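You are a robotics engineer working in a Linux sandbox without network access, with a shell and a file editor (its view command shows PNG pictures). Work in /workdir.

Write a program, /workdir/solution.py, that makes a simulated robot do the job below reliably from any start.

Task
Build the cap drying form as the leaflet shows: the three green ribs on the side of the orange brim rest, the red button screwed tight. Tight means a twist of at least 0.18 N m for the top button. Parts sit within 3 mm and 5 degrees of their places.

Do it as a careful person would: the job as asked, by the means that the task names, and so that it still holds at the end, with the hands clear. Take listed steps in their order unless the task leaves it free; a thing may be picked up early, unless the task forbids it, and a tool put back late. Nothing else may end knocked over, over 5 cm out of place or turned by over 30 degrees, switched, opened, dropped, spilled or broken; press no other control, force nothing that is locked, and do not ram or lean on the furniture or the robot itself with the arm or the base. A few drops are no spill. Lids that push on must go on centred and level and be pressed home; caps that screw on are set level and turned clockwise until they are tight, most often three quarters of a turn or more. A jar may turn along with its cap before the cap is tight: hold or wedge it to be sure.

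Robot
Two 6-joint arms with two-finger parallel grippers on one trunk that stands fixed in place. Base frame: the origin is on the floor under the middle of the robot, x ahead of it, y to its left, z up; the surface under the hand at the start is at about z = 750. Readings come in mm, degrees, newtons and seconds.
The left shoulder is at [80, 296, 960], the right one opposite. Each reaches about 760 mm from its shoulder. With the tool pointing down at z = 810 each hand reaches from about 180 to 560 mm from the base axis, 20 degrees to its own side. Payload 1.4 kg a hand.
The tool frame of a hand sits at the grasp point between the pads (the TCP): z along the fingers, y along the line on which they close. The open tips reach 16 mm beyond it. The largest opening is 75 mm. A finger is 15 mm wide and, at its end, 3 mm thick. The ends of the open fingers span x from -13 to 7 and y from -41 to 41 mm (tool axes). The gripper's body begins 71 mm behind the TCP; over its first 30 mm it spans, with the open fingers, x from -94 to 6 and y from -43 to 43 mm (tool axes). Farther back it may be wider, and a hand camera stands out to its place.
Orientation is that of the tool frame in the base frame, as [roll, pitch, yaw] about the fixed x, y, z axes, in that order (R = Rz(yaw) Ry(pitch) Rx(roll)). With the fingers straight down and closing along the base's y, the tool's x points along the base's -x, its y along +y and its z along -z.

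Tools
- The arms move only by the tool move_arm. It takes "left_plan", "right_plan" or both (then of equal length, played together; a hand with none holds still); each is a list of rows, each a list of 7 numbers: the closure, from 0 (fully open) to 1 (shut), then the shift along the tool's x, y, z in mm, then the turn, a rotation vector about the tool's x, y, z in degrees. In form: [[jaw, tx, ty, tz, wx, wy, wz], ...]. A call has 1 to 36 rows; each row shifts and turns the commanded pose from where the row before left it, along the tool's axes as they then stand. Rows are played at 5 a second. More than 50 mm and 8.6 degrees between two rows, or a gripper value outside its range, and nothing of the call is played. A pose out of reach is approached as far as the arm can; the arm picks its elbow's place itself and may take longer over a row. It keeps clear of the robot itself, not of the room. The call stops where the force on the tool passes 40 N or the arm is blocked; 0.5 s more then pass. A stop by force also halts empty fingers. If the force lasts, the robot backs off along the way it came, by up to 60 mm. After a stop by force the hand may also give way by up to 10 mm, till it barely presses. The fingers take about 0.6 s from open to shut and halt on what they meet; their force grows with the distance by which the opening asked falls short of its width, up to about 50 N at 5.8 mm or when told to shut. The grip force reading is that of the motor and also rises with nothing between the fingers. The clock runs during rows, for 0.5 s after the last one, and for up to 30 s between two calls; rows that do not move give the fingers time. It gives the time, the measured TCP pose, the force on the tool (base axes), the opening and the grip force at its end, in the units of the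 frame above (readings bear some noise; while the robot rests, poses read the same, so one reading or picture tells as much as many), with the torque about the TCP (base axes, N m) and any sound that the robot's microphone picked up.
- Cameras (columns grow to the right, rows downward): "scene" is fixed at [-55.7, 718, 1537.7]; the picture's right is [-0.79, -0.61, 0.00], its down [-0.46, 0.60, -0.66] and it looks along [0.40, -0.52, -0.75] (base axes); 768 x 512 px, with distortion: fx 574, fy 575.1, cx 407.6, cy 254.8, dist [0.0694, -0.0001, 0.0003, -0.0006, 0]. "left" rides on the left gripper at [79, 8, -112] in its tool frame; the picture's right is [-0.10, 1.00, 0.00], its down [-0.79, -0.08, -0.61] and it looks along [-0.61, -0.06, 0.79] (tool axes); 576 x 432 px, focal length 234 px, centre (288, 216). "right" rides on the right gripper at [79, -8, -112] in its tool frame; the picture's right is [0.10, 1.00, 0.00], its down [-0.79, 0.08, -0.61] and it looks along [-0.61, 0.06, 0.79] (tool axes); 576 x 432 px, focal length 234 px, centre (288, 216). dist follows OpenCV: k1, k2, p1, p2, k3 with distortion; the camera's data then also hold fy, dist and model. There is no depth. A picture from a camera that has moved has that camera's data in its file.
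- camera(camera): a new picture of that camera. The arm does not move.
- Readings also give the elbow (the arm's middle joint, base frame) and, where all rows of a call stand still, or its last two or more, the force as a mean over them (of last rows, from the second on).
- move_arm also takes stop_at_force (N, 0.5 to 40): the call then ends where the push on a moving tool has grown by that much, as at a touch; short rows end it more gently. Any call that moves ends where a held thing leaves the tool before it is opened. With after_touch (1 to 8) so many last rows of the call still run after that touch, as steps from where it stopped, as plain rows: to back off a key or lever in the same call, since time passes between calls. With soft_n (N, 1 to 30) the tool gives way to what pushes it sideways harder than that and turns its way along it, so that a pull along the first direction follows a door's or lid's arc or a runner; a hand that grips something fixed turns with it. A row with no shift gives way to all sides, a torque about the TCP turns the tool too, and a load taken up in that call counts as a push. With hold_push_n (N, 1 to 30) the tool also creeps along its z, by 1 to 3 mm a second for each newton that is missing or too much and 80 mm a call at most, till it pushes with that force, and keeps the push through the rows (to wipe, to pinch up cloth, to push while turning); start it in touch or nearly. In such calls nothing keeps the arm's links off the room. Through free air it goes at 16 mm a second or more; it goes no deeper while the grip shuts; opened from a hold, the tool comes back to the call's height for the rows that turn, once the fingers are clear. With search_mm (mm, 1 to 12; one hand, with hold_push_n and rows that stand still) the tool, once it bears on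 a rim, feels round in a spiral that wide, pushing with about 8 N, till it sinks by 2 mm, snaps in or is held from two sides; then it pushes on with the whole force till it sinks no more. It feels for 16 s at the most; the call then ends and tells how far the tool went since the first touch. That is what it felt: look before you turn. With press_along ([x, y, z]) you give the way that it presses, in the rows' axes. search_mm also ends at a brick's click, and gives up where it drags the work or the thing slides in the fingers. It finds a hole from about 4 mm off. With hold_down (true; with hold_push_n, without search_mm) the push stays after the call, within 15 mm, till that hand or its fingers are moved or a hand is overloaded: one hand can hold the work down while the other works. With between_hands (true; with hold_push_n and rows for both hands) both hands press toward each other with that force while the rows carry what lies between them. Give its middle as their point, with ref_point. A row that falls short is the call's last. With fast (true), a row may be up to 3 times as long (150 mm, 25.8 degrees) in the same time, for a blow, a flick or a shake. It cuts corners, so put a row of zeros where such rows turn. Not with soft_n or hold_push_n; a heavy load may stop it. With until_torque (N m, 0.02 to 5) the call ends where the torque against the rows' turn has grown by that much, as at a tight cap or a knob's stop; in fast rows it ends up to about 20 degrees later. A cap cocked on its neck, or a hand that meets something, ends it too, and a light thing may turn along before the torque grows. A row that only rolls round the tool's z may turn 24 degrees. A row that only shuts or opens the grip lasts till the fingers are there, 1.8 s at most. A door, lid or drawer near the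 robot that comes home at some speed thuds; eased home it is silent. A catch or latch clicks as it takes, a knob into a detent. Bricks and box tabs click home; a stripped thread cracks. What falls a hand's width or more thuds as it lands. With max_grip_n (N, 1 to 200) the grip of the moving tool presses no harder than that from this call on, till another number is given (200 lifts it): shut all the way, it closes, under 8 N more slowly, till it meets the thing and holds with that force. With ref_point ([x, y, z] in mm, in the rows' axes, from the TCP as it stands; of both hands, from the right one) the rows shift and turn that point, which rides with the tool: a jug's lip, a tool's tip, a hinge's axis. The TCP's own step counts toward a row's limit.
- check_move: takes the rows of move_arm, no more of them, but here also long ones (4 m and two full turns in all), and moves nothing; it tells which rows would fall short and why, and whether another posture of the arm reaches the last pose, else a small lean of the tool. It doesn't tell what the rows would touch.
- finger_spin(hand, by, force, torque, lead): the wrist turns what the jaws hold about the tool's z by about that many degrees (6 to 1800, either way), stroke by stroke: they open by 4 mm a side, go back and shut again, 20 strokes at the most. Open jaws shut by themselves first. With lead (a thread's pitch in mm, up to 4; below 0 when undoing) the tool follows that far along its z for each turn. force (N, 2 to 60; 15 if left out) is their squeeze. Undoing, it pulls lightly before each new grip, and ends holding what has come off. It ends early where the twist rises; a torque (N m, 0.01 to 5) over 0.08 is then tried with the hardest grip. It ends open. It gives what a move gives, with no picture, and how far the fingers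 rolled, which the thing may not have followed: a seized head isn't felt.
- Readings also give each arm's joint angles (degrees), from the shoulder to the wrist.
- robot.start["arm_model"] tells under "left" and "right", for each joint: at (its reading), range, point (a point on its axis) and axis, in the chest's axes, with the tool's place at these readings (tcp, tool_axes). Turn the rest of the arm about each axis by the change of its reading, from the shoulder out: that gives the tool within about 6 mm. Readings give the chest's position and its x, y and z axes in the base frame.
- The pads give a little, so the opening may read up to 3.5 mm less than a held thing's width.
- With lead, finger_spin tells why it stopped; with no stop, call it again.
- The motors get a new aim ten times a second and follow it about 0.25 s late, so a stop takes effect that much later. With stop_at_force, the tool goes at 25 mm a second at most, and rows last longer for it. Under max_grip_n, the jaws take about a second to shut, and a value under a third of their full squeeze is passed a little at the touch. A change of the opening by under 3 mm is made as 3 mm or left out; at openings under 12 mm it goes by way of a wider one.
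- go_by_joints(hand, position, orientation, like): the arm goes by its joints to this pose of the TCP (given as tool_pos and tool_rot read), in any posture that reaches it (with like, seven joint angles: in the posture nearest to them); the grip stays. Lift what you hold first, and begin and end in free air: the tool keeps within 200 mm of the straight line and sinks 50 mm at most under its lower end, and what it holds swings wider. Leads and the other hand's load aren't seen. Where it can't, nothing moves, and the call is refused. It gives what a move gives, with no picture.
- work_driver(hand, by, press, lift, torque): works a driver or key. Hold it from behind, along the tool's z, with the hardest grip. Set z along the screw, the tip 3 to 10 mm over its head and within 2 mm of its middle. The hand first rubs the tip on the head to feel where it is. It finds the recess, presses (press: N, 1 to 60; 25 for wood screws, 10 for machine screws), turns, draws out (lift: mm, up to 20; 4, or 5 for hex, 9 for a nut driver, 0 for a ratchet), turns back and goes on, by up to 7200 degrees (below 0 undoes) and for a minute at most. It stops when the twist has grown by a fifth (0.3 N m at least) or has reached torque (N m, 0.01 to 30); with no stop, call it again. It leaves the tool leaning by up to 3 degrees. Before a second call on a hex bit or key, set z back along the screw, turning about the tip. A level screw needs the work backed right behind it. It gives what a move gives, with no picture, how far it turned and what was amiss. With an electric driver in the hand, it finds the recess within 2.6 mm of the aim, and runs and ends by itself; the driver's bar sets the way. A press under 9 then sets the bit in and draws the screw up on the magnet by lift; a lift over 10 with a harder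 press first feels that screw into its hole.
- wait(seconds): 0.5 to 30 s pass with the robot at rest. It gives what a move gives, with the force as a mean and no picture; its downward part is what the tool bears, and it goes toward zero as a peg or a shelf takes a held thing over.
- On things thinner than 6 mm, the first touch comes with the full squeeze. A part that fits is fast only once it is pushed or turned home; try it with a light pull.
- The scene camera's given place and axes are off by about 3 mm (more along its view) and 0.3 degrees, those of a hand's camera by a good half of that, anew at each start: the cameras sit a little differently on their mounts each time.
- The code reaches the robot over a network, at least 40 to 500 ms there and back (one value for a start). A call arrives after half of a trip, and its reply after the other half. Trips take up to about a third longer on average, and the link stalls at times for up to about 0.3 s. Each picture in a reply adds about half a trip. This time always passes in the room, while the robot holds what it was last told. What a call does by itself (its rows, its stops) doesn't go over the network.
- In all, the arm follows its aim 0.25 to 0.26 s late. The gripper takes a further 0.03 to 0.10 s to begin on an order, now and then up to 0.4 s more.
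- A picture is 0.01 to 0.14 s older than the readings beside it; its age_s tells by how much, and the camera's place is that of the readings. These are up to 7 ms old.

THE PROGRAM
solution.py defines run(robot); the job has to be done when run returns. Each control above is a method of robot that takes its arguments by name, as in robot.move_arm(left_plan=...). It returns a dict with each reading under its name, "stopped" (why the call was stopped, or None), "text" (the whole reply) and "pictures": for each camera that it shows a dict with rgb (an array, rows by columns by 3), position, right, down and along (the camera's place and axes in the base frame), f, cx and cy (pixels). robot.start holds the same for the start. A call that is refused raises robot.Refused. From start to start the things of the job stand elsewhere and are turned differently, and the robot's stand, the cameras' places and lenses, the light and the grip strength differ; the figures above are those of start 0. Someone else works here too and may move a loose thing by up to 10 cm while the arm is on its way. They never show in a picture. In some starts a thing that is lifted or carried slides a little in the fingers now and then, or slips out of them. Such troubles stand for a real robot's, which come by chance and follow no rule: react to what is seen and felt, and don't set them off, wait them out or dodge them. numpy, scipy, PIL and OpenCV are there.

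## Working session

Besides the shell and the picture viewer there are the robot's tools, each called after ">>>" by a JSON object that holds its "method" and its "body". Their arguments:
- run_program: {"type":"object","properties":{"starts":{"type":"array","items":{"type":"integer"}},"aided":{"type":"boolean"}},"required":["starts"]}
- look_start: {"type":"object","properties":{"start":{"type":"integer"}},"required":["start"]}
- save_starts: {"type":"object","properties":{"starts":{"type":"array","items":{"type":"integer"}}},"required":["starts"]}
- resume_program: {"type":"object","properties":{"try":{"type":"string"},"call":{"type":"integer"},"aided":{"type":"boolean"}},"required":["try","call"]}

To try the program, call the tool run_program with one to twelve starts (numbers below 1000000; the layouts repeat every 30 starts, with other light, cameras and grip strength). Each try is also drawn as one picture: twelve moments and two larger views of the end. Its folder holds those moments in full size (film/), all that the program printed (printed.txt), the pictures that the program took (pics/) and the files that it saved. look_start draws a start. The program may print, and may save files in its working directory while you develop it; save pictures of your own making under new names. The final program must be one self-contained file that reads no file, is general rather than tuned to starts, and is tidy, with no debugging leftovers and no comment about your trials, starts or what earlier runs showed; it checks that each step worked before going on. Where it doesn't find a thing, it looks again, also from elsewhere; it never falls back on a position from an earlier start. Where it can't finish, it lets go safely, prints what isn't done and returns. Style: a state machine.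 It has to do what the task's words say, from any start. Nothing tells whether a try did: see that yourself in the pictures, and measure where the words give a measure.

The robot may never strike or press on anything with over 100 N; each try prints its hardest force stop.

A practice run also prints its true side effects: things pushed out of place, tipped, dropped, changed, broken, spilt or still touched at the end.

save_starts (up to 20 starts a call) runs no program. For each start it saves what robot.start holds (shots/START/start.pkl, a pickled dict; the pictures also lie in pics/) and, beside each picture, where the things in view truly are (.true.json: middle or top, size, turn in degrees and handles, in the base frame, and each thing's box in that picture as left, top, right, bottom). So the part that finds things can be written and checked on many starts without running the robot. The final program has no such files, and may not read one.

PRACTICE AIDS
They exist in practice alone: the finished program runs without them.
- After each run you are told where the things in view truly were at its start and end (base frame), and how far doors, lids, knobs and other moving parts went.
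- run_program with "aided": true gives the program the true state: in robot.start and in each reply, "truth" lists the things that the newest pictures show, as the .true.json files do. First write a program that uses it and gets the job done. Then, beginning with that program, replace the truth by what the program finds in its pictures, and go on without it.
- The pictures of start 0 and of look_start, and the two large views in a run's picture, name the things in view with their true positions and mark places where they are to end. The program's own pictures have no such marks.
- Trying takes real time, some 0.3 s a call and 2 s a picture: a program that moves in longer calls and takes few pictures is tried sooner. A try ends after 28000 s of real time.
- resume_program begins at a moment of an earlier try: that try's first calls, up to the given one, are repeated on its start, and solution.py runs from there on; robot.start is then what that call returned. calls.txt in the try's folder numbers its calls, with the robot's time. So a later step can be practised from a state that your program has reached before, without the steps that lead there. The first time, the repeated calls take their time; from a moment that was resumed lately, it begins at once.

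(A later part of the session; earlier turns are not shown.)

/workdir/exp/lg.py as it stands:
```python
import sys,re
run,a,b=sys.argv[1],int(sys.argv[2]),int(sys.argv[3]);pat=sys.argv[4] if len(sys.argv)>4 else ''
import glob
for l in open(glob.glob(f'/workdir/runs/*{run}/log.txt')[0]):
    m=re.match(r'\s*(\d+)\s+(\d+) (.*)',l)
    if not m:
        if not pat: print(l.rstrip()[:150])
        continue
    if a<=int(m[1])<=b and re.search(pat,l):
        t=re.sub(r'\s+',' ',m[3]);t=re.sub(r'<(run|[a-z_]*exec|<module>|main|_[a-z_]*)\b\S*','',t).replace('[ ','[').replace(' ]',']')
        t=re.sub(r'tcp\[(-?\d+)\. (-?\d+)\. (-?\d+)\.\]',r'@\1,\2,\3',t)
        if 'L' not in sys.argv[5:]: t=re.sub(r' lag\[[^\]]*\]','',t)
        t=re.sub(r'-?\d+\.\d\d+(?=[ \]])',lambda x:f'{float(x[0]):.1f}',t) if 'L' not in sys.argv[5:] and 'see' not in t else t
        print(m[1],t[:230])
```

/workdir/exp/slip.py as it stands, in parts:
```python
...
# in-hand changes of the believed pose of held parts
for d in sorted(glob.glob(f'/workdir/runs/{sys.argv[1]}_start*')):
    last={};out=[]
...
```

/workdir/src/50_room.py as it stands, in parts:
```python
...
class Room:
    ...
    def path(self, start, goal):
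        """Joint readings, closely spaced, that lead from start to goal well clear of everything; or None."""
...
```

>>> {"method": "run_program", "body": {"starts": [93,116,117,118,90,91,92,94,97,100,102,109], "aided": false}}

```text
start 93: the program ran to its end; ended at 2546 s after 1076 calls; force stops 0; side effects: none; picture: runs/025_start93/film.png
truly, at the start (base frame, mm): form foot middle [328.0, 127.0, 864.0], turned -61.0 degrees; long sleeve middle [503.0, -38.0, 783.0], turned -90.0 degrees; brim rest middle [240.0, 406.0, 775.0], turned 15.0 degrees; short collar middle [453.0, -208.0, 766.0], turned -23.0 degrees; band plate middle [447.0, 369.0, 776.0], turned -90.0 degrees; crown disc middle [440.0, -139.0, 763.0], turned -54.0 degrees; green rib middle [218.0, -69.0, 811.0], turned -90.0 degrees; green rib middle [263.0, -69.0, 811.0], turned -90.0 degrees; green rib middle [308.0, -69.0, 811.0], turned -90.0 degrees; yellow rib middle [353.0, -69.0, 811.0], turned -90.0 degrees; yellow rib middle [218.0, -169.0, 811.0], turned -90.0 degrees; yellow rib middle [263.0, -169.0, 811.0], turned -90.0 degrees; yellow rib middle [308.0, -169.0, 811.0], turned -90.0 degrees; yellow rib middle [353.0, -169.0, 811.0], turned -90.0 degrees; top button middle [394.0, -61.0, 767.0], turned 63.0 degrees; rib board middle [360.0, -120.0, 760.0], turned -90.0 degrees
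truly, at the end (base frame, mm): form foot middle [314.0, 103.0, 864.0], turned -38.0 degrees; brim rest middle [351.0, 151.0, 833.0], turned 143.0 degrees; band plate middle [314.0, 103.0, 872.0], turned -128.0 degrees; crown disc middle [314.0, 102.0, 964.0], turned -170.0 degrees; green rib middle [346.0, 145.0, 906.0], turned 52.0 degrees; green rib middle [366.0, 110.0, 906.0], turned 7.0 degrees; green rib middle [307.0, 155.0, 906.0], turned 97.0 degrees; yellow rib middle [282.0, 62.0, 907.0], turned -127.0 degrees; yellow rib middle [272.0, 135.0, 906.0], turned 143.0 degrees; yellow rib middle [262.0, 96.0, 907.0], turned -172.0 degrees; top button middle [314.0, 103.0, 978.0], turned 44.0 degrees; plate board middle [378.0, 369.0, 754.0], turned -90.0 degrees; lint roller roll middle [472.0, -507.0, 776.0], turned to 0.0 degrees (shut 0.0, open 360.0); cap brush middle [459.0, -328.0, 766.0], turned -62.0 degrees; box lid middle [513.0, 608.0, 850.0], turned -88.0 degrees; lint roller middle [465.0, -558.0, 776.0], turned 82.0 degrees
truly, parts that move: lint roller roll turns from 0 (shut) to 360 (open) degrees: 0 at the start, 0 to 0 on the way, 0 at the end
241 insert: the green 3 does not go on
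303 insert: the green 3 does not go on
557 insert: the yellow 2 does not go on
658 insert: the yellow 1 does not go on
The form is built.
end at call 1076 clock 2545.9 cpu 118

start 116: the program ran to its end; ended at 2231 s after 965 calls; force stops 0; side effects: none; picture: runs/025_start116/film.png
truly, at the start (base frame, mm): form foot middle [410.0, 229.0, 864.0], turned 163.0 degrees; long sleeve middle [558.0, 13.0, 783.0], turned 27.0 degrees; brim rest middle [321.0, 467.0, 775.0], turned 176.0 degrees; short collar middle [471.0, 37.0, 766.0], turned 69.0 degrees; band plate middle [490.0, 454.0, 776.0], turned -94.0 degrees; crown disc middle [488.0, -38.0, 763.0], turned 172.0 degrees; green rib middle [263.0, 37.0, 811.0], turned -92.0 degrees; green rib middle [308.0, 36.0, 811.0], turned -92.0 degrees; green rib middle [353.0, 34.0, 811.0], turned -92.0 degrees; yellow rib middle [398.0, 33.0, 811.0], turned -92.0 degrees; yellow rib middle [260.0, -63.0, 811.0], turned -92.0 degrees; yellow rib middle [305.0, -64.0, 811.0], turned -92.0 degrees; yellow rib middle [350.0, -66.0, 811.0], turned -92.0 degrees; yellow rib middle [395.0, -67.0, 811.0], turned -92.0 degrees; top button middle [429.0, -19.0, 767.0], turned -169.0 degrees; lint roller middle [515.0, -458.0, 776.0], turned 82.0 degrees
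truly, at the end (base frame, mm): form foot middle [395.0, 232.0, 864.0], turned 168.0 degrees; brim rest middle [456.0, 220.0, 833.0], turned 79.0 degrees; band plate middle [396.0, 232.0, 872.0], turned -102.0 degrees; crown disc middle [396.0, 232.0, 964.0], turned -146.0 degrees; green rib middle [440.0, 261.0, 906.0], turned 33.0 degrees; green rib middle [448.0, 221.0, 906.0], turned -12.0 degrees; green rib middle [425.0, 188.0, 906.0], turned -57.0 degrees; yellow rib middle [407.0, 284.0, 906.0], turned 79.0 degrees; yellow rib middle [385.0, 180.0, 906.0], turned -102.0 degrees; yellow rib middle [352.0, 203.0, 906.0], turned -147.0 degrees; yellow rib middle [345.0, 243.0, 907.0], turned 168.0 degrees; yellow rib middle [367.0, 276.0, 906.0], turned 124.0 degrees; top button middle [395.0, 232.0, 978.0], turned -145.0 degrees; plate board middle [421.0, 459.0, 754.0], turned -94.0 degrees; lint roller middle [515.0, -458.0, 776.0], turned 82.0 degrees; lint roller roll middle [522.0, -407.0, 776.0], turned to 0.0 degrees (shut 0.0, open 360.0)
truly, parts that move: lint roller roll turns from 0 (shut) to 360 (open) degrees: 0 at the start, 0 to 0 on the way, 0 at the end
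570 verify: the yellow 2 is not fully down
575 pick: the yellow 2 is not where it was
585 pick: the yellow 2 is not where it was
593 pick: the yellow 2 is not where it was
The form is built.
end at call 965 clock 2230.6 cpu 113

start 117: the program ran to its end; ended at 2369 s after 940 calls; force stops 0; side effects: none; picture: runs/025_start117/film.png
truly, at the start (base frame, mm): form foot middle [460.0, 142.0, 864.0], turned 102.0 degrees; long sleeve middle [503.0, -38.0, 783.0], turned -90.0 degrees; brim rest middle [250.0, 372.0, 775.0], turned 174.0 degrees; short collar middle [440.0, -207.0, 766.0], turned 11.0 degrees; band plate middle [417.0, 352.0, 776.0], turned -89.0 degrees; crown disc middle [477.0, -96.0, 763.0], turned -93.0 degrees; green rib middle [218.0, -69.0, 811.0], turned -90.0 degrees; green rib middle [263.0, -69.0, 811.0], turned -90.0 degrees; green rib middle [308.0, -69.0, 811.0], turned -90.0 degrees; yellow rib middle [353.0, -69.0, 811.0], turned -90.0 degrees; yellow rib middle [218.0, -169.0, 811.0], turned -90.0 degrees; yellow rib middle [263.0, -169.0, 811.0], turned -90.0 degrees; yellow rib middle [308.0, -169.0, 811.0], turned -90.0 degrees; yellow rib middle [353.0, -169.0, 811.0], turned -90.0 degrees; top button middle [408.0, -57.0, 767.0], turned -40.0 degrees; rib board middle [360.0, -120.0, 760.0], turned -90.0 degrees
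truly, at the end (base frame, mm): form foot middle [343.0, 108.0, 864.0], turned 57.0 degrees; long sleeve middle [344.0, 109.0, 791.0], turned -83.0 degrees; brim rest middle [377.0, 159.0, 833.0], turned 147.0 degrees; band plate middle [344.0, 108.0, 872.0], turned -123.0 degrees; crown disc middle [343.0, 108.0, 964.0], turned -51.0 degrees; green rib middle [395.0, 118.0, 906.0], turned 11.0 degrees; green rib middle [373.0, 152.0, 906.0], turned 57.0 degrees; green rib middle [333.0, 160.0, 906.0], turned 101.0 degrees; yellow rib middle [315.0, 64.0, 906.0], turned -124.0 degrees; yellow rib middle [292.0, 97.0, 906.0], turned -169.0 degrees; yellow rib middle [300.0, 137.0, 906.0], turned 146.0 degrees; top button middle [343.0, 108.0, 978.0], turned -75.0 degrees; plate board middle [348.0, 351.0, 754.0], turned -89.0 degrees; lint roller roll middle [472.0, -507.0, 776.0], turned to 0.0 degrees (shut 0.0, open 360.0); box lid middle [513.0, 608.0, 850.0], turned -88.0 degrees; cap brush middle [459.0, -328.0, 766.0], turned -62.0 degrees
truly, parts that move: lint roller roll turns from 0 (shut) to 360 (open) degrees: 0 at the start, 0 to 0 on the way, 0 at the end
220 insert: the green 3 does not go on
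The form is built.
end at call 940 clock 2368.9 cpu 103

start 118: the program ran to its end; ended at 2145 s after 919 calls; force stops 0; side effects: none; picture: runs/025_start118/film.png
truly, at the start (base frame, mm): form foot middle [366.0, 97.0, 864.0], turned -158.0 degrees; long sleeve middle [447.0, -51.0, 783.0], turned -2.0 degrees; brim rest middle [232.0, 337.0, 775.0], turned 180.0 degrees; short collar middle [519.0, -118.0, 766.0], turned 38.0 degrees; band plate middle [400.0, 336.0, 776.0], turned -90.0 degrees; crown disc middle [435.0, -117.0, 763.0], turned 107.0 degrees; green rib middle [218.0, -69.0, 811.0], turned -90.0 degrees; green rib middle [263.0, -69.0, 811.0], turned -90.0 degrees; green rib middle [308.0, -69.0, 811.0], turned -90.0 degrees; yellow rib middle [353.0, -69.0, 811.0], turned -90.0 degrees; yellow rib middle [218.0, -169.0, 811.0], turned -90.0 degrees; yellow rib middle [263.0, -169.0, 811.0], turned -90.0 degrees; yellow rib middle [308.0, -169.0, 811.0], turned -90.0 degrees; yellow rib middle [353.0, -169.0, 811.0], turned -90.0 degrees; top button middle [427.0, -204.0, 767.0], turned -39.0 degrees; rib board middle [360.0, -120.0, 760.0], turned -90.0 degrees
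truly, at the end (base frame, mm): form foot middle [340.0, 125.0, 864.0], turned -123.0 degrees; brim rest middle [374.0, 176.0, 833.0], turned 146.0 degrees; band plate middle [340.0, 125.0, 872.0], turned -124.0 degrees; crown disc middle [340.0, 125.0, 964.0], turned 149.0 degrees; green rib middle [330.0, 177.0, 906.0], turned 102.0 degrees; green rib middle [392.0, 136.0, 906.0], turned 11.0 degrees; green rib middle [369.0, 169.0, 906.0], turned 56.0 degrees; yellow rib middle [351.0, 74.0, 906.0], turned -79.0 degrees; yellow rib middle [384.0, 96.0, 906.0], turned -34.0 degrees; yellow rib middle [311.0, 81.0, 907.0], turned -124.0 degrees; yellow rib middle [288.0, 115.0, 906.0], turned -169.0 degrees; yellow rib middle [296.0, 154.0, 906.0], turned 146.0 degrees; top button middle [340.0, 125.0, 978.0], turned 4.0 degrees; plate board middle [331.0, 336.0, 754.0], turned -90.0 degrees; lint roller roll middle [472.0, -507.0, 776.0], turned to 0.0 degrees (shut 0.0, open 360.0); cap brush middle [459.0, -328.0, 766.0], turned -62.0 degrees
truly, parts that move: lint roller roll turns from 0 (shut) to 360 (open) degrees: 0 at the start, 0 to 0 on the way, 0 at the end
238 pick: the hand does not get down to the green 3
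494 insert: the yellow 3 does not go on
The form is built.
end at call 919 clock 2144.7 cpu 102

start 90: the program ran to its end; ended at 2120 s after 830 calls; force stops 0; side effects: none; picture: runs/025_start90/film.png
truly, at the start (base frame, mm): form foot middle [432.0, 265.0, 864.0], turned 105.0 degrees; long sleeve middle [529.0, 4.0, 783.0], turned -164.0 degrees; brim rest middle [319.0, 512.0, 775.0], turned 179.0 degrees; short collar middle [564.0, 65.0, 766.0], turned -89.0 degrees; band plate middle [488.0, 508.0, 776.0], turned -91.0 degrees; crown disc middle [476.0, 112.0, 763.0], turned -1.0 degrees; green rib middle [279.0, 85.0, 811.0], turned -89.0 degrees; green rib middle [324.0, 86.0, 811.0], turned -89.0 degrees; green rib middle [369.0, 86.0, 811.0], turned -89.0 degrees; yellow rib middle [414.0, 87.0, 811.0], turned -89.0 degrees; yellow rib middle [281.0, -15.0, 811.0], turned -89.0 degrees; yellow rib middle [326.0, -14.0, 811.0], turned -89.0 degrees; yellow rib middle [371.0, -14.0, 811.0], turned -89.0 degrees; yellow rib middle [416.0, -13.0, 811.0], turned -89.0 degrees; top button middle [471.0, -49.0, 767.0], turned 110.0 degrees; lint roller middle [515.0, -408.0, 776.0], turned 82.0 degrees
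truly, at the end (base frame, mm): form foot middle [399.0, 251.0, 864.0], turned 82.0 degrees; long sleeve middle [400.0, 251.0, 791.0], turned -114.0 degrees; brim rest middle [460.0, 243.0, 833.0], turned 82.0 degrees; band plate middle [399.0, 252.0, 872.0], turned -98.0 degrees; crown disc middle [399.0, 251.0, 964.0], turned -33.0 degrees; green rib middle [431.0, 210.0, 906.0], turned -53.0 degrees; green rib middle [441.0, 284.0, 906.0], turned 38.0 degrees; green rib middle [452.0, 245.0, 906.0], turned -8.0 degrees; yellow rib middle [358.0, 220.0, 906.0], turned -143.0 degrees; yellow rib middle [392.0, 199.0, 906.0], turned -98.0 degrees; yellow rib middle [406.0, 304.0, 906.0], turned 83.0 degrees; yellow rib middle [367.0, 294.0, 906.0], turned 128.0 degrees; yellow rib middle [348.0, 258.0, 906.0], turned 173.0 degrees; top button middle [399.0, 251.0, 978.0], turned 132.0 degrees; plate board middle [419.0, 509.0, 754.0], turned -91.0 degrees; lint roller middle [515.0, -408.0, 776.0], turned 82.0 degrees
truly, parts that move: lint roller roll turns from 0 (shut) to 360 (open) degrees: 0 at the start, 0 to 0 on the way, 0 at the end
The form is built.
end at call 830 clock 2120.3 cpu 90

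start 91: the program ran to its end; ended at 2425 s after 993 calls; force stops 0; side effects: none; picture: runs/025_start91/film.png
truly, at the start (base frame, mm): form foot middle [480.0, 56.0, 864.0], turned 16.0 degrees; long sleeve middle [592.0, -176.0, 783.0], turned 48.0 degrees; brim rest middle [335.0, 284.0, 775.0], turned -178.0 degrees; short collar middle [542.0, -251.0, 766.0], turned -96.0 degrees; band plate middle [504.0, 288.0, 776.0], turned -88.0 degrees; crown disc middle [501.0, -87.0, 763.0], turned 16.0 degrees; green rib middle [318.0, -119.0, 811.0], turned -90.0 degrees; green rib middle [363.0, -119.0, 811.0], turned -90.0 degrees; green rib middle [408.0, -119.0, 811.0], turned -90.0 degrees; yellow rib middle [453.0, -119.0, 811.0], turned -90.0 degrees; yellow rib middle [318.0, -219.0, 811.0], turned -90.0 degrees; yellow rib middle [363.0, -219.0, 811.0], turned -90.0 degrees; yellow rib middle [408.0, -219.0, 811.0], turned -90.0 degrees; yellow rib middle [453.0, -219.0, 811.0], turned -90.0 degrees; top button middle [603.0, -252.0, 767.0], turned -90.0 degrees; rib board middle [460.0, -170.0, 760.0], turned -90.0 degrees
truly, at the end (base frame, mm): form foot middle [362.0, 71.0, 864.0], turned 53.0 degrees; brim rest middle [313.0, 108.0, 833.0], turned -127.0 degrees; band plate middle [362.0, 71.0, 872.0], turned -127.0 degrees; crown disc middle [362.0, 70.0, 964.0], turned -103.0 degrees; green rib middle [355.0, 123.0, 906.0], turned 98.0 degrees; green rib middle [309.0, 64.0, 906.0], turned -173.0 degrees; green rib middle [320.0, 103.0, 906.0], turned 143.0 degrees; yellow rib middle [330.0, 29.0, 906.0], turned -127.0 degrees; yellow rib middle [414.0, 78.0, 906.0], turned 8.0 degrees; yellow rib middle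 [394.0, 113.0, 906.0], turned 53.0 degrees; top button middle [362.0, 71.0, 978.0], turned -1.0 degrees; plate board middle [435.0, 286.0, 754.0], turned -88.0 degrees; cap brush middle [559.0, -378.0, 766.0], turned -62.0 degrees; box lid middle [613.0, 558.0, 850.0], turned -88.0 degrees; rib board middle [459.0, -166.0, 760.0], turned -89.0 degrees; lint roller roll middle [572.0, -557.0, 776.0], turned to 0.0 degrees (shut 0.0, open 360.0)
truly, parts that move: lint roller roll turns from 0 (shut) to 360 (open) degrees: 0 at the start, 0 to 0 on the way, 0 at the end
The form is built.
end at call 993 clock 2425.2 cpu 111

start 92: the program ran to its end; ended at 2590 s after 1087 calls; force stops 0; side effects: none; picture: runs/025_start92/film.png
truly, at the start (base frame, mm): form foot middle [475.0, 77.0, 864.0], turned -89.0 degrees; long sleeve middle [571.0, -213.0, 783.0], turned -146.0 degrees; brim rest middle [444.0, 306.0, 775.0], turned 179.0 degrees; short collar middle [633.0, -95.0, 766.0], turned 146.0 degrees; band plate middle [613.0, 303.0, 776.0], turned -91.0 degrees; crown disc middle [630.0, -190.0, 763.0], turned -92.0 degrees; green rib middle [387.0, -101.0, 811.0], turned -92.0 degrees; green rib middle [432.0, -103.0, 811.0], turned -92.0 degrees; green rib middle [477.0, -105.0, 811.0], turned -92.0 degrees; yellow rib middle [521.0, -106.0, 811.0], turned -92.0 degrees; yellow rib middle [383.0, -201.0, 811.0], turned -92.0 degrees; yellow rib middle [428.0, -203.0, 811.0], turned -92.0 degrees; yellow rib middle [473.0, -204.0, 811.0], turned -92.0 degrees; yellow rib middle [518.0, -206.0, 811.0], turned -92.0 degrees; top button middle [666.0, -245.0, 767.0], turned -92.0 degrees; plate board middle [544.0, 304.0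, 754.0], turned -91.0 degrees
truly, at the end (base frame, mm): form foot middle [431.0, 62.0, 864.0], turned -123.0 degrees; brim rest middle [465.0, 113.0, 832.0], turned 147.0 degrees; band plate middle [431.0, 62.0, 872.0], turned -123.0 degrees; crown disc middle [431.0, 61.0, 964.0], turned -73.0 degrees; green rib middle [461.0, 106.0, 906.0], turned 57.0 degrees; green rib middle [483.0, 73.0, 906.0], turned 12.0 degrees; green rib middle [421.0, 114.0, 906.0], turned 102.0 degrees; yellow rib middle [403.0, 19.0, 907.0], turned -123.0 degrees; yellow rib middle [380.0, 52.0, 907.0], turned -168.0 degrees; yellow rib middle [388.0, 91.0, 906.0], turned 147.0 degrees; yellow rib middle [442.0, 11.0, 907.0], turned -78.0 degrees; yellow rib middle [476.0, 33.0, 906.0], turned -33.0 degrees; top button middle [431.0, 62.0, 978.0], turned -63.0 degrees; plate board middle [544.0, 304.0, 754.0], turned -91.0 degrees
230 insert: the green 3 does not go on
466 carry: a pose is beyond the reach of the left arm
The form is built.
end at call 1087 clock 2590.0 cpu 121

start 94: the program ran to its end; ended at 2232 s after 900 calls; force stops 0; side effects: none; picture: runs/025_start94/film.png
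truly, at the start (base frame, mm): form foot middle [464.0, 122.0, 864.0], turned -133.0 degrees; long sleeve middle [612.0, -183.0, 783.0], turned 5.0 degrees; brim rest middle [365.0, 381.0, 775.0], turned 180.0 degrees; short collar middle [628.0, -113.0, 764.0], turned 62.0 degrees; band plate middle [534.0, 358.0, 776.0], turned -90.0 degrees; crown disc middle [544.0, -47.0, 763.0], turned 85.0 degrees; green rib middle [318.0, -69.0, 811.0], turned -90.0 degrees; green rib middle [363.0, -69.0, 811.0], turned -90.0 degrees; green rib middle [408.0, -69.0, 811.0], turned -90.0 degrees; yellow rib middle [453.0, -69.0, 811.0], turned -90.0 degrees; yellow rib middle [318.0, -169.0, 811.0], turned -90.0 degrees; yellow rib middle [363.0, -169.0, 811.0], turned -90.0 degrees; yellow rib middle [408.0, -169.0, 811.0], turned -90.0 degrees; yellow rib middle [453.0, -169.0, 811.0], turned -90.0 degrees; top button middle [517.0, -179.0, 767.0], turned 7.0 degrees; rib board middle [460.0, -120.0, 760.0], turned -90.0 degrees
truly, at the end (base frame, mm): form foot middle [361.0, 118.0, 864.0], turned -122.0 degrees; long sleeve middle [361.0, 118.0, 791.0], turned 45.0 degrees; brim rest middle [393.0, 171.0, 833.0], turned 149.0 degrees; band plate middle [361.0, 118.0, 872.0], turned -122.0 degrees; crown disc middle [361.0, 118.0, 964.0], turned -120.0 degrees; green rib middle [388.0, 164.0, 906.0], turned 58.0 degrees; green rib middle [412.0, 131.0, 906.0], turned 13.0 degrees; green rib middle [349.0, 170.0, 906.0], turned 104.0 degrees; yellow rib middle [334.0, 74.0, 907.0], turned -121.0 degrees; yellow rib middle [406.0, 91.0, 906.0], turned -31.0 degrees; yellow rib middle [316.0, 146.0, 906.0], turned 148.0 degrees; yellow rib middle [310.0, 107.0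, 906.0], turned -167.0 degrees; top button middle [361.0, 118.0, 978.0], turned 31.0 degrees; plate board middle [465.0, 358.0, 754.0], turned -90.0 degrees; cap brush middle [559.0, -328.0, 766.0], turned -62.0 degrees; lint roller roll middle [572.0, -507.0, 776.0], turned to 0.0 degrees (shut 0.0, open 360.0)
truly, parts that move: lint roller roll turns from 0 (shut) to 360 (open) degrees: 0 at the start, 0 to 0 on the way, 0 at the end
136 pick: the collar is not where it was
The form is built.
end at call 900 clock 2232.4 cpu 104

start 97: the program ran to its end; ended at 2608 s after 993 calls; force stops 0; side effects: none; picture: runs/025_start97/film.png
truly, at the start (base frame, mm): form foot middle [479.0, 74.0, 864.0], turned 160.0 degrees; long sleeve middle [520.0, -92.0, 783.0], turned -147.0 degrees; brim rest middle [379.0, 310.0, 775.0], turned -176.0 degrees; short collar middle [504.0, -245.0, 766.0], turned 89.0 degrees; band plate middle [548.0, 319.0, 776.0], turned -86.0 degrees; crown disc middle [527.0, -178.0, 763.0], turned 25.0 degrees; green rib middle [318.0, -119.0, 811.0], turned -90.0 degrees; green rib middle [363.0, -119.0, 811.0], turned -90.0 degrees; green rib middle [408.0, -119.0, 811.0], turned -90.0 degrees; yellow rib middle [453.0, -119.0, 811.0], turned -90.0 degrees; yellow rib middle [318.0, -219.0, 811.0], turned -90.0 degrees; yellow rib middle [363.0, -219.0, 811.0], turned -90.0 degrees; yellow rib middle [408.0, -219.0, 811.0], turned -90.0 degrees; yellow rib middle [453.0, -219.0, 811.0], turned -90.0 degrees; top button middle [617.0, -106.0, 767.0], turned -164.0 degrees; rib board middle [460.0, -170.0, 760.0], turned -90.0 degrees
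truly, at the end (base frame, mm): form foot middle [359.0, 62.0, 864.0], turned 143.0 degrees; brim rest middle [396.0, 112.0, 833.0], turned 143.0 degrees; band plate middle [359.0, 62.0, 872.0], turned -127.0 degrees; crown disc middle [359.0, 62.0, 964.0], turned 103.0 degrees; green rib middle [391.0, 105.0, 906.0], turned 53.0 degrees; green rib middle [411.0, 70.0, 906.0], turned 8.0 degrees; green rib middle [352.0, 115.0, 906.0], turned 98.0 degrees; yellow rib middle [367.0, 11.0, 907.0], turned -82.0 degrees; yellow rib middle [328.0, 21.0, 907.0], turned -127.0 degrees; yellow rib middle [401.0, 31.0, 906.0], turned -37.0 degrees; yellow rib middle [317.0, 94.0, 906.0], turned 143.0 degrees; yellow rib middle [307.0, 56.0, 906.0], turned -172.0 degrees; top button middle [359.0, 62.0, 978.0], turned -165.0 degrees; plate board middle [479.0, 315.0, 754.0], turned -86.0 degrees; cap brush middle [559.0, -378.0, 766.0], turned -62.0 degrees; rib board middle [459.0, -170.0, 760.0], turned -90.0 degrees
truly, parts that move: lint roller roll turns from 0 (shut) to 360 (open) degrees: 0 at the start, 0 to 0 on the way, 0 at the end
231 insert: the green 3 does not go on
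606 insert: the yellow 2 does not go on
The form is built.
end at call 993 clock 2608.0 cpu 113

start 100: the program ran to its end; ended at 1962 s after 900 calls; force stops 0; side effects: none; picture: runs/025_start100/film.png
truly, at the start (base frame, mm): form foot middle [509.0, 208.0, 864.0], turned 57.0 degrees; long sleeve middle [608.0, -54.0, 783.0], turned -21.0 degrees; brim rest middle [326.0, 565.0, 775.0], turned 32.0 degrees; short collar middle [581.0, -106.0, 766.0], turned -155.0 degrees; band plate middle [533.0, 469.0, 776.0], turned -89.0 degrees; crown disc middle [529.0, 10.0, 763.0], turned 163.0 degrees; green rib middle [318.0, 31.0, 811.0], turned -90.0 degrees; green rib middle [363.0, 31.0, 811.0], turned -90.0 degrees; green rib middle [408.0, 31.0, 811.0], turned -90.0 degrees; yellow rib middle [453.0, 31.0, 811.0], turned -90.0 degrees; yellow rib middle [318.0, -69.0, 811.0], turned -90.0 degrees; yellow rib middle [363.0, -69.0, 811.0], turned -90.0 degrees; yellow rib middle [408.0, -69.0, 811.0], turned -90.0 degrees; yellow rib middle [453.0, -69.0, 811.0], turned -90.0 degrees; top button middle [491.0, -106.0, 767.0], turned 156.0 degrees; rib board middle [460.0, -20.0, 760.0], turned -90.0 degrees
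truly, at the end (base frame, mm): form foot middle [393.0, 217.0, 864.0], turned 77.0 degrees; long sleeve middle [394.0, 217.0, 791.0], turned 13.0 degrees; brim rest middle [333.0, 231.0, 832.0], turned -103.0 degrees; band plate middle [393.0, 217.0, 872.0], turned -103.0 degrees; crown disc middle [393.0, 217.0, 964.0], turned 154.0 degrees; green rib middle [364.0, 262.0, 906.0], turned 121.0 degrees; green rib middle [347.0, 190.0, 906.0], turned -148.0 degrees; green rib middle [341.0, 230.0, 905.0], turned 167.0 degrees; yellow rib middle [404.0, 269.0, 906.0], turned 77.0 degrees; yellow rib middle [436.0, 245.0, 907.0], turned 32.0 degrees; yellow rib middle [420.0, 172.0, 907.0], turned -58.0 degrees; yellow rib middle [443.0, 205.0, 907.0], turned -13.0 degrees; yellow rib middle [380.0, 167.0, 906.0], turned -103.0 degrees; top button middle [393.0, 217.0, 978.0], turned 163.0 degrees; plate board middle [464.0, 468.0, 754.0], turned -89.0 degrees; lint roller middle [565.0, -458.0, 776.0], turned 82.0 degrees
The form is built.
end at call 900 clock 1962.4 cpu 91

start 102: the program ran to its end; ended at 1929 s after 851 calls; force stops 0; side effects: none; picture: runs/025_start102/film.png
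truly, at the start (base frame, mm): form foot middle [373.0, 254.0, 864.0], turned 91.0 degrees; long sleeve middle [479.0, 85.0, 783.0], turned -131.0 degrees; brim rest middle [311.0, 442.0, 775.0], turned -180.0 degrees; short collar middle [554.0, 100.0, 766.0], turned -109.0 degrees; band plate middle [470.0, 505.0, 776.0], turned -90.0 degrees; crown disc middle [485.0, 1.0, 763.0], turned -24.0 degrees; green rib middle [267.0, 85.0, 811.0], turned -88.0 degrees; green rib middle [312.0, 87.0, 811.0], turned -88.0 degrees; green rib middle [357.0, 89.0, 811.0], turned -88.0 degrees; yellow rib middle [402.0, 90.0, 811.0], turned -88.0 degrees; yellow rib middle [271.0, -14.0, 811.0], turned -88.0 degrees; yellow rib middle [316.0, -13.0, 811.0], turned -88.0 degrees; yellow rib middle [361.0, -11.0, 811.0], turned -88.0 degrees; yellow rib middle [406.0, -10.0, 811.0], turned -88.0 degrees; top button middle [556.0, -1.0, 767.0], turned -175.0 degrees; rib board middle [411.0, 39.0, 760.0], turned -88.0 degrees
truly, at the end (base frame, mm): form foot middle [367.0, 262.0, 864.0], turned 82.0 degrees; brim rest middle [428.0, 253.0, 833.0], turned 82.0 degrees; band plate middle [367.0, 262.0, 872.0], turned -98.0 degrees; crown disc middle [367.0, 262.0, 964.0], turned -2.0 degrees; green rib middle [399.0, 220.0, 906.0], turned -53.0 degrees; green rib middle [420.0, 254.0, 906.0], turned -8.0 degrees; green rib middle [409.0, 294.0, 906.0], turned 37.0 degrees; yellow rib middle [335.0, 304.0, 906.0], turned 127.0 degrees; yellow rib middle [375.0, 314.0, 906.0], turned 83.0 degrees; yellow rib middle [360.0, 209.0, 906.0], turned -98.0 degrees; yellow rib middle [326.0, 230.0, 906.0], turned -142.0 degrees; yellow rib middle [315.0, 269.0, 906.0], turned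 172.0 degrees; top button middle [367.0, 262.0, 978.0], turned -168.0 degrees; plate board middle [401.0, 505.0, 754.0], turned -90.0 degrees; lint roller middle [515.0, -408.0, 776.0], turned 82.0 degrees; lint roller roll middle [522.0, -357.0, 776.0], turned to 0.0 degrees (shut 0.0, open 360.0)
truly, parts that move: lint roller roll turns from 0 (shut) to 360 (open) degrees: 0 at the start, 0 to 0 on the way, 0 at the end
The form is built.
end at call 851 clock 1928.8 cpu 96

start 109: the program ran to its end; ended at 2116 s after 937 calls; force stops 0; side effects: none; picture: runs/025_start109/film.png
truly, at the start (base frame, mm): form foot middle [481.0, 114.0, 864.0], turned 77.0 degrees; long sleeve middle [441.0, -105.0, 783.0], turned -141.0 degrees; brim rest middle [308.0, 364.0, 775.0], turned -180.0 degrees; short collar middle [502.0, -84.0, 766.0], turned -69.0 degrees; band plate middle [477.0, 364.0, 776.0], turned -90.0 degrees; crown disc middle [512.0, -144.0, 763.0], turned -92.0 degrees; green rib middle [268.0, -57.0, 811.0], turned -92.0 degrees; green rib middle [313.0, -59.0, 811.0], turned -92.0 degrees; green rib middle [358.0, -60.0, 811.0], turned -92.0 degrees; yellow rib middle [403.0, -61.0, 811.0], turned -92.0 degrees; yellow rib middle [265.0, -157.0, 811.0], turned -92.0 degrees; yellow rib middle [310.0, -158.0, 811.0], turned -92.0 degrees; yellow rib middle [355.0, -160.0, 811.0], turned -92.0 degrees; yellow rib middle [400.0, -161.0, 811.0], turned -92.0 degrees; top button middle [549.0, -199.0, 767.0], turned -92.0 degrees; plate board middle [408.0, 363.0, 754.0], turned -90.0 degrees
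truly, at the end (base frame, mm): form foot middle [349.0, 120.0, 864.0], turned 58.0 degrees; brim rest middle [297.0, 152.0, 832.0], turned -122.0 degrees; band plate middle [349.0, 120.0, 872.0], turned -121.0 degrees; crown disc middle [349.0, 120.0, 964.0], turned -163.0 degrees; green rib middle [297.0, 108.0, 906.0], turned -166.0 degrees; green rib middle [336.0, 172.0, 906.0], turned 104.0 degrees; green rib middle [304.0, 148.0, 906.0], turned 149.0 degrees; yellow rib middle [376.0, 166.0, 906.0], turned 59.0 degrees; yellow rib middle [394.0, 93.0, 907.0], turned -32.0 degrees; yellow rib middle [400.0, 133.0, 907.0], turned 13.0 degrees; yellow rib middle [361.0, 69.0, 907.0], turned -76.0 degrees; yellow rib middle [321.0, 76.0, 906.0], turned -121.0 degrees; top button middle [349.0, 120.0, 978.0], turned 0.0 degrees; plate board middle [408.0, 363.0, 754.0], turned -90.0 degrees; lint roller roll middle [522.0, -507.0, 776.0], turned to 0.0 degrees (shut 0.0, open 360.0); cap brush middle [509.0, -328.0, 766.0], turned -62.0 degrees
truly, parts that move: lint roller roll turns from 0 (shut) to 360 (open) degrees: 0 at the start, 0 to 0 on the way, 0 at the end
The form is built.
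end at call 937 clock 2116.1 cpu 96
```

```bash
cd /workdir; ls runs/025_start93 runs/025_start93/film | head -40; for r in runs/025_start*; do echo "$r: $(grep -E 'tighten.* M' $r/log.txt | tail -n 4 | sed -E 's/.* M(-?[0-9.]+).*/\1/' | tr '\n' ' ') strokes $(grep -c 'STATE regrip' $r/log.txt) picks $(grep -c 'STATE pick' $r/log.txt) texts $(grep -c TEXT $r/log.txt)"; done; grep -h TEXT runs/025_start*/log.txt | cut -c12-140 | sed -E 's/[0-9]+(\.[0-9]+)?/N/g' | sort | uniq -c | sort -rn | head -20
```

```text
runs/025_start93:
calls.txt
film
film.png
log.txt
moves.pkl
ov
pics
printed.txt
solution.py
st
w

runs/025_start93/film:
00_0s.png
01_77s.png
02_144s.png
03_244s.png
04_391s.png
05_620s.png
06_854s.png
07_1117s.png
08_1389s.png
09_1721s.png
10_2121s.png
11_2546s.png
runs/025_start100: 0.12 0.42 0.12 0.54  strokes 15 picks 16 texts 2
runs/025_start102: 0.33 0.32 0.68 0.75  strokes 14 picks 15 texts 2
runs/025_start109: 0.16 0.24 0.36 0.49  strokes 19 picks 16 texts 2
runs/025_start116: 0.26 0.28 0.4 0.57  strokes 14 picks 20 texts 2
runs/025_start117: 0.24 0.23 0.4 0.41  strokes 18 picks 16 texts 2
runs/025_start118: 0.27 0.24 0.38 0.44  strokes 14 picks 16 texts 2
runs/025_start90: 0.25 0.31 0.4 0.36  strokes 13 picks 16 texts 2
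runs/025_start91: 0.17 0.3 0.38 0.41  strokes 16 picks 18 texts 2
runs/025_start92: 0.11 0.14 0.44 0.47  strokes 18 picks 19 texts 2
runs/025_start93: 0.1 0.17 0.4 0.37  strokes 16 picks 17 texts 2
runs/025_start94: 0.31 0.53 0.27 0.36  strokes 17 picks 17 texts 2
runs/025_start97: 0.31 0.24 0.26 0.43  strokes 15 picks 17 texts 2
     24   TEXT go_by_joints None 
```

View /workdir/runs/025_start93/film.png

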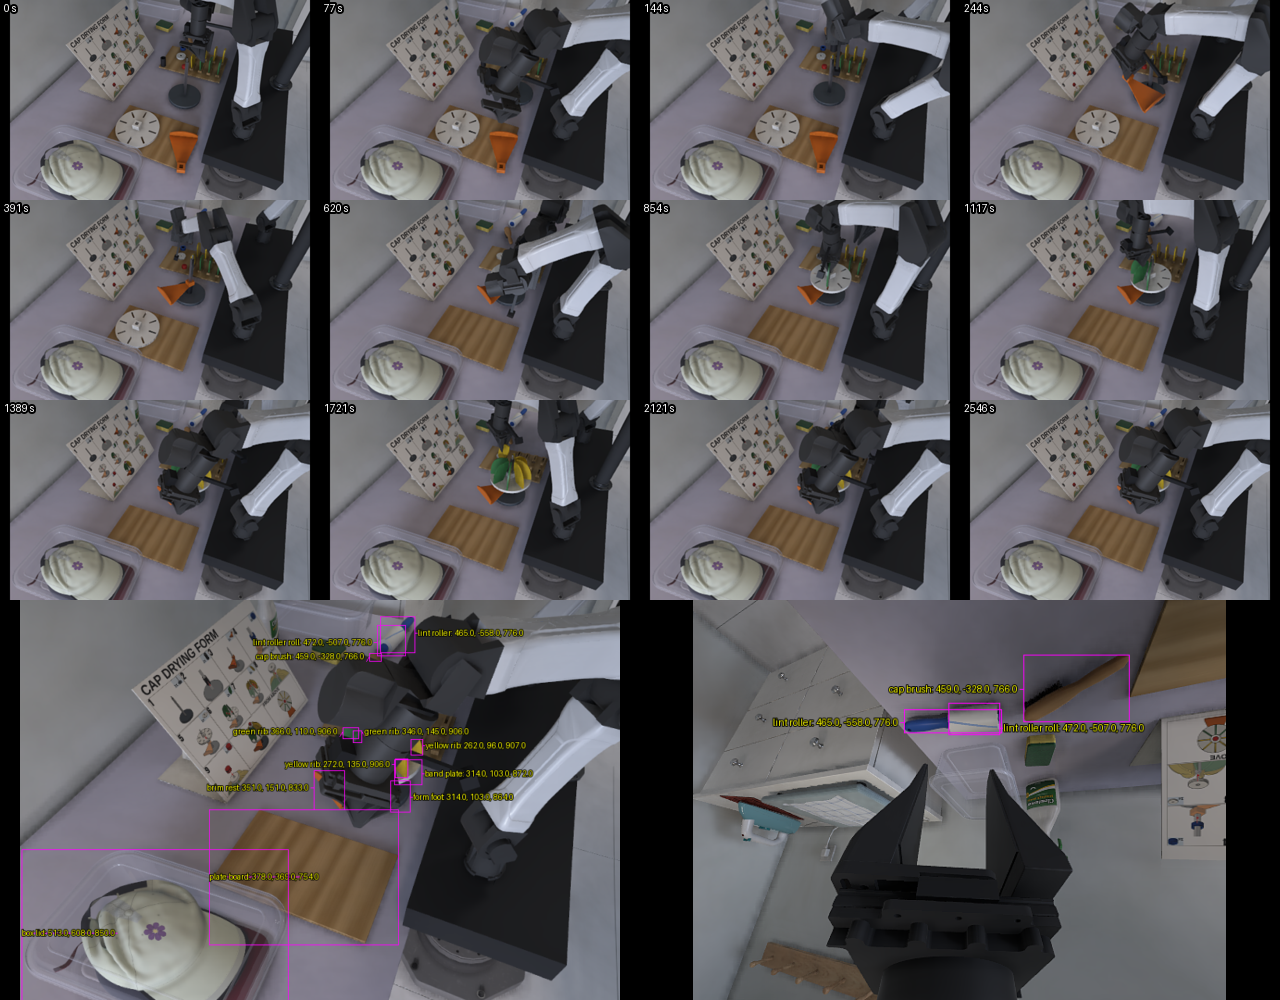

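```bash
cd /workdir; export OMP_NUM_THREADS=1 OPENBLAS_NUM_THREADS=1
cat > exp/ends.py <<'EOF'
# montage of the last hand-camera pictures of each start of a run, cut round the green/yellow ribs
import sys,glob,cv2,numpy as np,os
rows=[]
for r in sorted(glob.glob(f'/workdir/runs/{sys.argv[1]}_start*')):
    if not os.path.isdir(r): continue
    pics=sorted(glob.glob(r+'/pics/*.png'),key=lambda p:int(os.path.basename(p).split('_')[0]))[-2:]
    row=[]
    for p in pics:
        im=cv2.imread(p);f=im.astype(np.float32)+8
        b,g,rr=f[...,0],f[...,1],f[...,2]
        red=((rr>2.0*g)&(rr>1.9*b)&(b>0.75*g)&(rr>45)).astype(np.uint8)
        green=((g>1.25*rr)&(g>1.2*b)).astype(np.float32);yel=((g>1.9*b)&(rr>2.1*b)&(g>0.75*rr)).astype(np.float32)
        s=cv2.blur(green,(91,91))*cv2.blur(yel,(91,91));y,x=np.unravel_index(s.argmax(),s.shape)
        x,y=np.clip(x,95,im.shape[1]-95),np.clip(y,95,im.shape[0]-95)
        c=im[y-95:y+95,x-95:x+95].astype(np.float32);c=np.clip(255*(c/np.percentile(c,99.5))**0.8,0,255).astype(np.uint8)
        c=cv2.resize(c,(300,300),interpolation=cv2.INTER_CUBIC);cv2.putText(c,r.split('start')[1],(4,16),0,0.55,(255,255,255),2);row.append(c)
    rows.append(np.hstack(row))
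while len(rows)%3: rows.append(np.zeros_like(rows[0]))
cv2.imwrite('/workdir/v/ends.png',np.vstack([np.hstack(rows[i:i+3]) for i in range(0,len(rows),3)]))
EOF
python3 exp/ends.py 025; ls runs/025_start93/pics | tail -n 4
python3 exp/lg.py 025_start93 215 330 'press|STATE (insert|lower|rel)|TROUB|see.*(watch|verify)' | cut -c1-170
```

```text
944_right.json
944_right.png
945_right.json
945_right.png
222 see r watch<align plate:0.87/2.4/317 green 3:0.75/0.8/82 rel[12.35 1.33 35.66 0.23 0.21 -0.36] doubt 1.22
225 see l watch<align plate:0.74/2.1/313 green 3:0.81/1.2/97 rel[11.99 1.13 34.77 0.21 -0.26 -0.38] doubt 0.30
226 see r watch<align plate:0.87/1.2/319 green 3:0.76/0.3/82 rel[11.99 1.19 34.76 0.2 -0.26 -0.36] doubt 0.26
228 see r watch<hover plate:0.87/0.4/323 green 3:0.73/0.1/81 rel[0.91 0.4 17.58 0.03 0.1 0.32] doubt 0.37
229 see l watch<hover plate:0.70/1.6/296 green 3:0.79/1.0/109 rel[1.27 0.4 17.83 0.05 -0.02 0.32] doubt 0.22
231 see r watch<hover plate:0.88/1.6/320 green 3:0.67/0.6/82 rel[0.08 -0.81 15.14 -0.02 0.12 0.11] doubt 0.32
232 see l watch<hover plate:0.71/0.5/291 green 3:0.78/0.5/113 rel[-0. -0.83 15.11 -0. 0.12 0.1] doubt 0.19
232 === STATE insert green 3 right tilt30 lift0 slot3 cost7.7 cpu44
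233 r press<insert n13 @260,100,936 F[-0.2 -0.4 0.2] w5.1 rel[-2.8 -3.0 9.2 -0.7 0.6 0.1] 
234 r press<insert n11 @259,97,936 F[-1.1 0.4 0.] w5.1 rel[-1.9 -1.5 8.9 -1.1 0.9 -0.1] 
235 r press<insert n11 @259,98,936 F[-0.1 0.1 1.8] w5.1 rel[-1.4 -2.0 8.7 -1.2 0.9 -0.1] 
236 r press<insert n27 @260,98,935 F[-0.9 -0.2 3.5] w5.1 rel[-2.4 -1.9 8.3 -1.2 1.1 0.1] 
237 r press<insert n27 @260,98,935 F[-1.3 -0.9 3.3] w5.1 rel[-3.0 -2.0 8.2 -1.3 1.4 0.1] 
238 r press<insert n27 @260,97,935 F[-0.6 -1.7 4.5] w5.1 rel[-3.6 -2.1 7.8 -1.6 1.6 0.0] 
239 r press<insert n27 @260,98,935 F[-1. 0.5 6.6] w5.1 rel[-4.1 -2.3 7.8 -1.6 2.0 0.1] 
240 r press<insert n27 @260,98,935 F[-1.8 -2.4 4.8] w5.1 rel[-4.2 -2.8 7.4 -1.8 2.1 0.1] 
241 r press<insert n27 @261,98,935 F[-1.7 -1. 8.2] w5.1 rel[-4.8 -3.0 7.3 -2.1 2.3 0.2] 
241 TROUBLE the green 3 does not go on
250 see r watch<align plate:0.85/2.2/323 green 3:0.82/0.6/82 rel[16.3 -0.23 34.91 0.04 -1.33 0.15] doubt 0.70
253 see l watch<align plate:0.88/1.4/258 green 3:0.81/1.6/86 rel[14.98 -0.13 35.24 -0.02 -0.74 0.11] doubt 0.30
254 see r watch<align plate:0.86/1.4/324 green 3:0.78/0.2/82 rel[14.96 -0.18 35.3 0.01 -0.77 0.14] doubt 0.26
256 see r watch<hover plate:0.88/1.6/327 green 3:0.75/0.3/82 rel[-0.62 0.82 16.07 0.17 -0.16 -0.02] doubt 0.36
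257 see l watch<hover plate:0.84/0.5/241 green 3:0.76/0.8/90 rel[-0.34 0.84 16.34 0.17 -0.39 -0.02] doubt 0.23
257 === STATE insert green 3 right tilt30 lift0 slot4 cost2.0 cpu48
258 r press<insert n13 @284,61,937 F[0.5 -0.6 0.6] w5.1 rel[-5.1 0.8 10.1 -0.1 0.9 0.0] 
259 r press<insert n12 @281,59,937 F[1.1 1.4 0.1] w5.1 rel[-0.9 -1.1 10.6 -0.2 0.4 -0.1] 
260 r press<insert n12 @280,56,932 F[-1.1 -1.3 -0.4] w5.1 rel[1.7 0.6 5.6 -0.0 0.2 -0.1] 
261 r press<insert n12 @280,57,928 F[-0.7 -1. 0.1] w5.1 rel[1.6 0.3 0.9 0.1 0.2 0.0] 
261 === STATE lower green 3 right tilt30 lift0 slot4 cost2.0 cpu48
262 r press<lower n12 @281,57,926 F[-0.4 -0.9 2.2] w5.1 rel[0.4 0.4 -0.9 -0.2 0.1 0.1] 
262 === STATE release green 3 right tilt30 lift0 slot4 cost2.0 cpu48
268 see r verify plate:0.83/1.5/287 green 3:0.95/0.6/90 rel[-0.05 0.04 -0.8 -0.27 0.27 -0.2] doubt 0.71
270 see r verify plate:0.69/2.3/172 green 3:0.85/0.7/93 rel[0.39 0.03 -0.72 -0.22 -0.29 -0.21] doubt 0.33
288 see l watch<align plate:0.92/1.2/297 green 3:0.81/1.1/79 rel[17.04 0.76 36.73 0.08 -1.56 0.32] doubt 0.82
290 see r watch<align plate:0.83/0.8/256 green 3:0.79/1.6/74 rel[16.24 0.34 37.05 0.16 -1.02 0.27] doubt 0.37
291 see l watch<align plate:0.95/0.6/295 green 3:0.77/0.4/79 rel[16.24 0.43 37.07 0.16 -1.05 0.29] doubt 0.31
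293 see l watch<hover plate:0.91/0.7/305 green 3:0.65/0.6/79 rel[0.51 0.38 16.29 -0.15 -0.05 0.29] doubt 0.40
294 see r watch<hover plate:0.81/0.6/245 green 3:0.76/0.9/78 rel[0.06 0.33 16.2 -0.11 0.21 0.27] doubt 0.28
294 === STATE insert green 3 left tilt20 lift0 slot1 cost10.1 cpu56
295 l press<insert n13 @310,157,935 F[-1. -0.1 1.9] w5.1 rel[-1.6 -2.1 9.3 -0.5 0.5 -0.1] 
296 l press<insert n11 @309,157,934 F[-1.5 0.7 0.2] w5.1 rel[-2.0 -1.6 9. -0.8 0.7 0.1] 
297 l press<insert n11 @309,157,934 F[-0.4 0.1 2.6] w5.1 rel[-2.1 -1.6 8.8 -0.9 0.9 0.0] 
298 l press<insert n27 @310,157,934 F[-0.8 0.9 5.] w5.1 rel[-2.2 -1.9 8.4 -1.0 1.2 0.1] 
299 l press<insert n27 @310,157,934 F[-0.5 0.6 7.7] w5.1 rel[-2.1 -2.6 8.4 -1.2 1.2 0.3] 
300 l press<insert n27 @310,157,933 F[-0.6 1.1 8.8] w5.1 rel[-2. -3.1 8.0 -1.3 1.3 0.3] 
301 l press<insert n27 @310,157,933 F[-1.5 0.7 12.3] w5.1 rel[-2.9 -3.3 7.7 -1.6 1.4 0.7] 
302 l press<insert n27 @310,156,933 F[-2.3 0.3 11.3] w5.1 rel[-3.6 -3.5 7.6 -1.7 1.6 0.7] 
303 l press<insert n27 @311,156,933 F[-2.9 1.7 14.2] w5.1 rel[-3.8 -4.2 7.3 -2.1 1.8 0.7] 
303 TROUBLE the green 3 does not go on
314 see l watch<align plate:0.89/3.3/303 green 3:0.73/0.8/78 rel[14.33 -0.45 37.62 -0.23 -2.08 -0.] doubt 0.84
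316 see r watch<align plate:0.83/2.9/269 green 3:0.82/2.3/83 rel[12.83 -0.71 39.04 -0.19 -1.59 -0.09] doubt 0.38
317 see l watch<align plate:0.92/1.0/300 green 3:0.75/0.3/79 rel[12.68 -0.61 39.1 -0.19 -1.58 -0.07] doubt 0.31
319 see l watch<hover plate:0.91/1.2/299 green 3:0.67/0.4/79 rel[0.73 -0.34 14.95 -0.09 -0.1 -0.01] doubt 0.36
320 see r watch<hover plate:0.84/0.5/268 green 3:0.88/1.1/98 rel[0.47 -0.41 14.98 -0.03 -0.05 -0.04] doubt 0.24
320 === STATE insert green 3 left tilt21 lift0 slot1 cost4.3 cpu59
321 l press<insert n13 @308,160,929 F[-1. -0.3 -1.4] w5.1 rel[1.1 -0.3 6.5 -0.1 -0.1 0.1] 
322 l press<insert n12 @308,159,925 F[0.1 0.9 -1.1] w5.1 rel[0.2 0.0 1.7 -0.1 -0.2 0.0] 
322 === STATE lower green 3 left tilt21 lift0 slot1 cost4.3 cpu59
323 l press<lower n12 @308,159,923 F[0.7 0. 1.7] w5.1 rel[0.3 -0.4 -0.4 -0.4 0.1 0.0] 
323 === STATE release green 3 left tilt21 lift0 slot1 cost4.3 cpu59
328 see l verify plate:0.87/1.6/306 green 3:0.85/0.6/90 rel[-0.01 0.46 -0.57 -0.05 0.15 0.09] doubt 0.67
```

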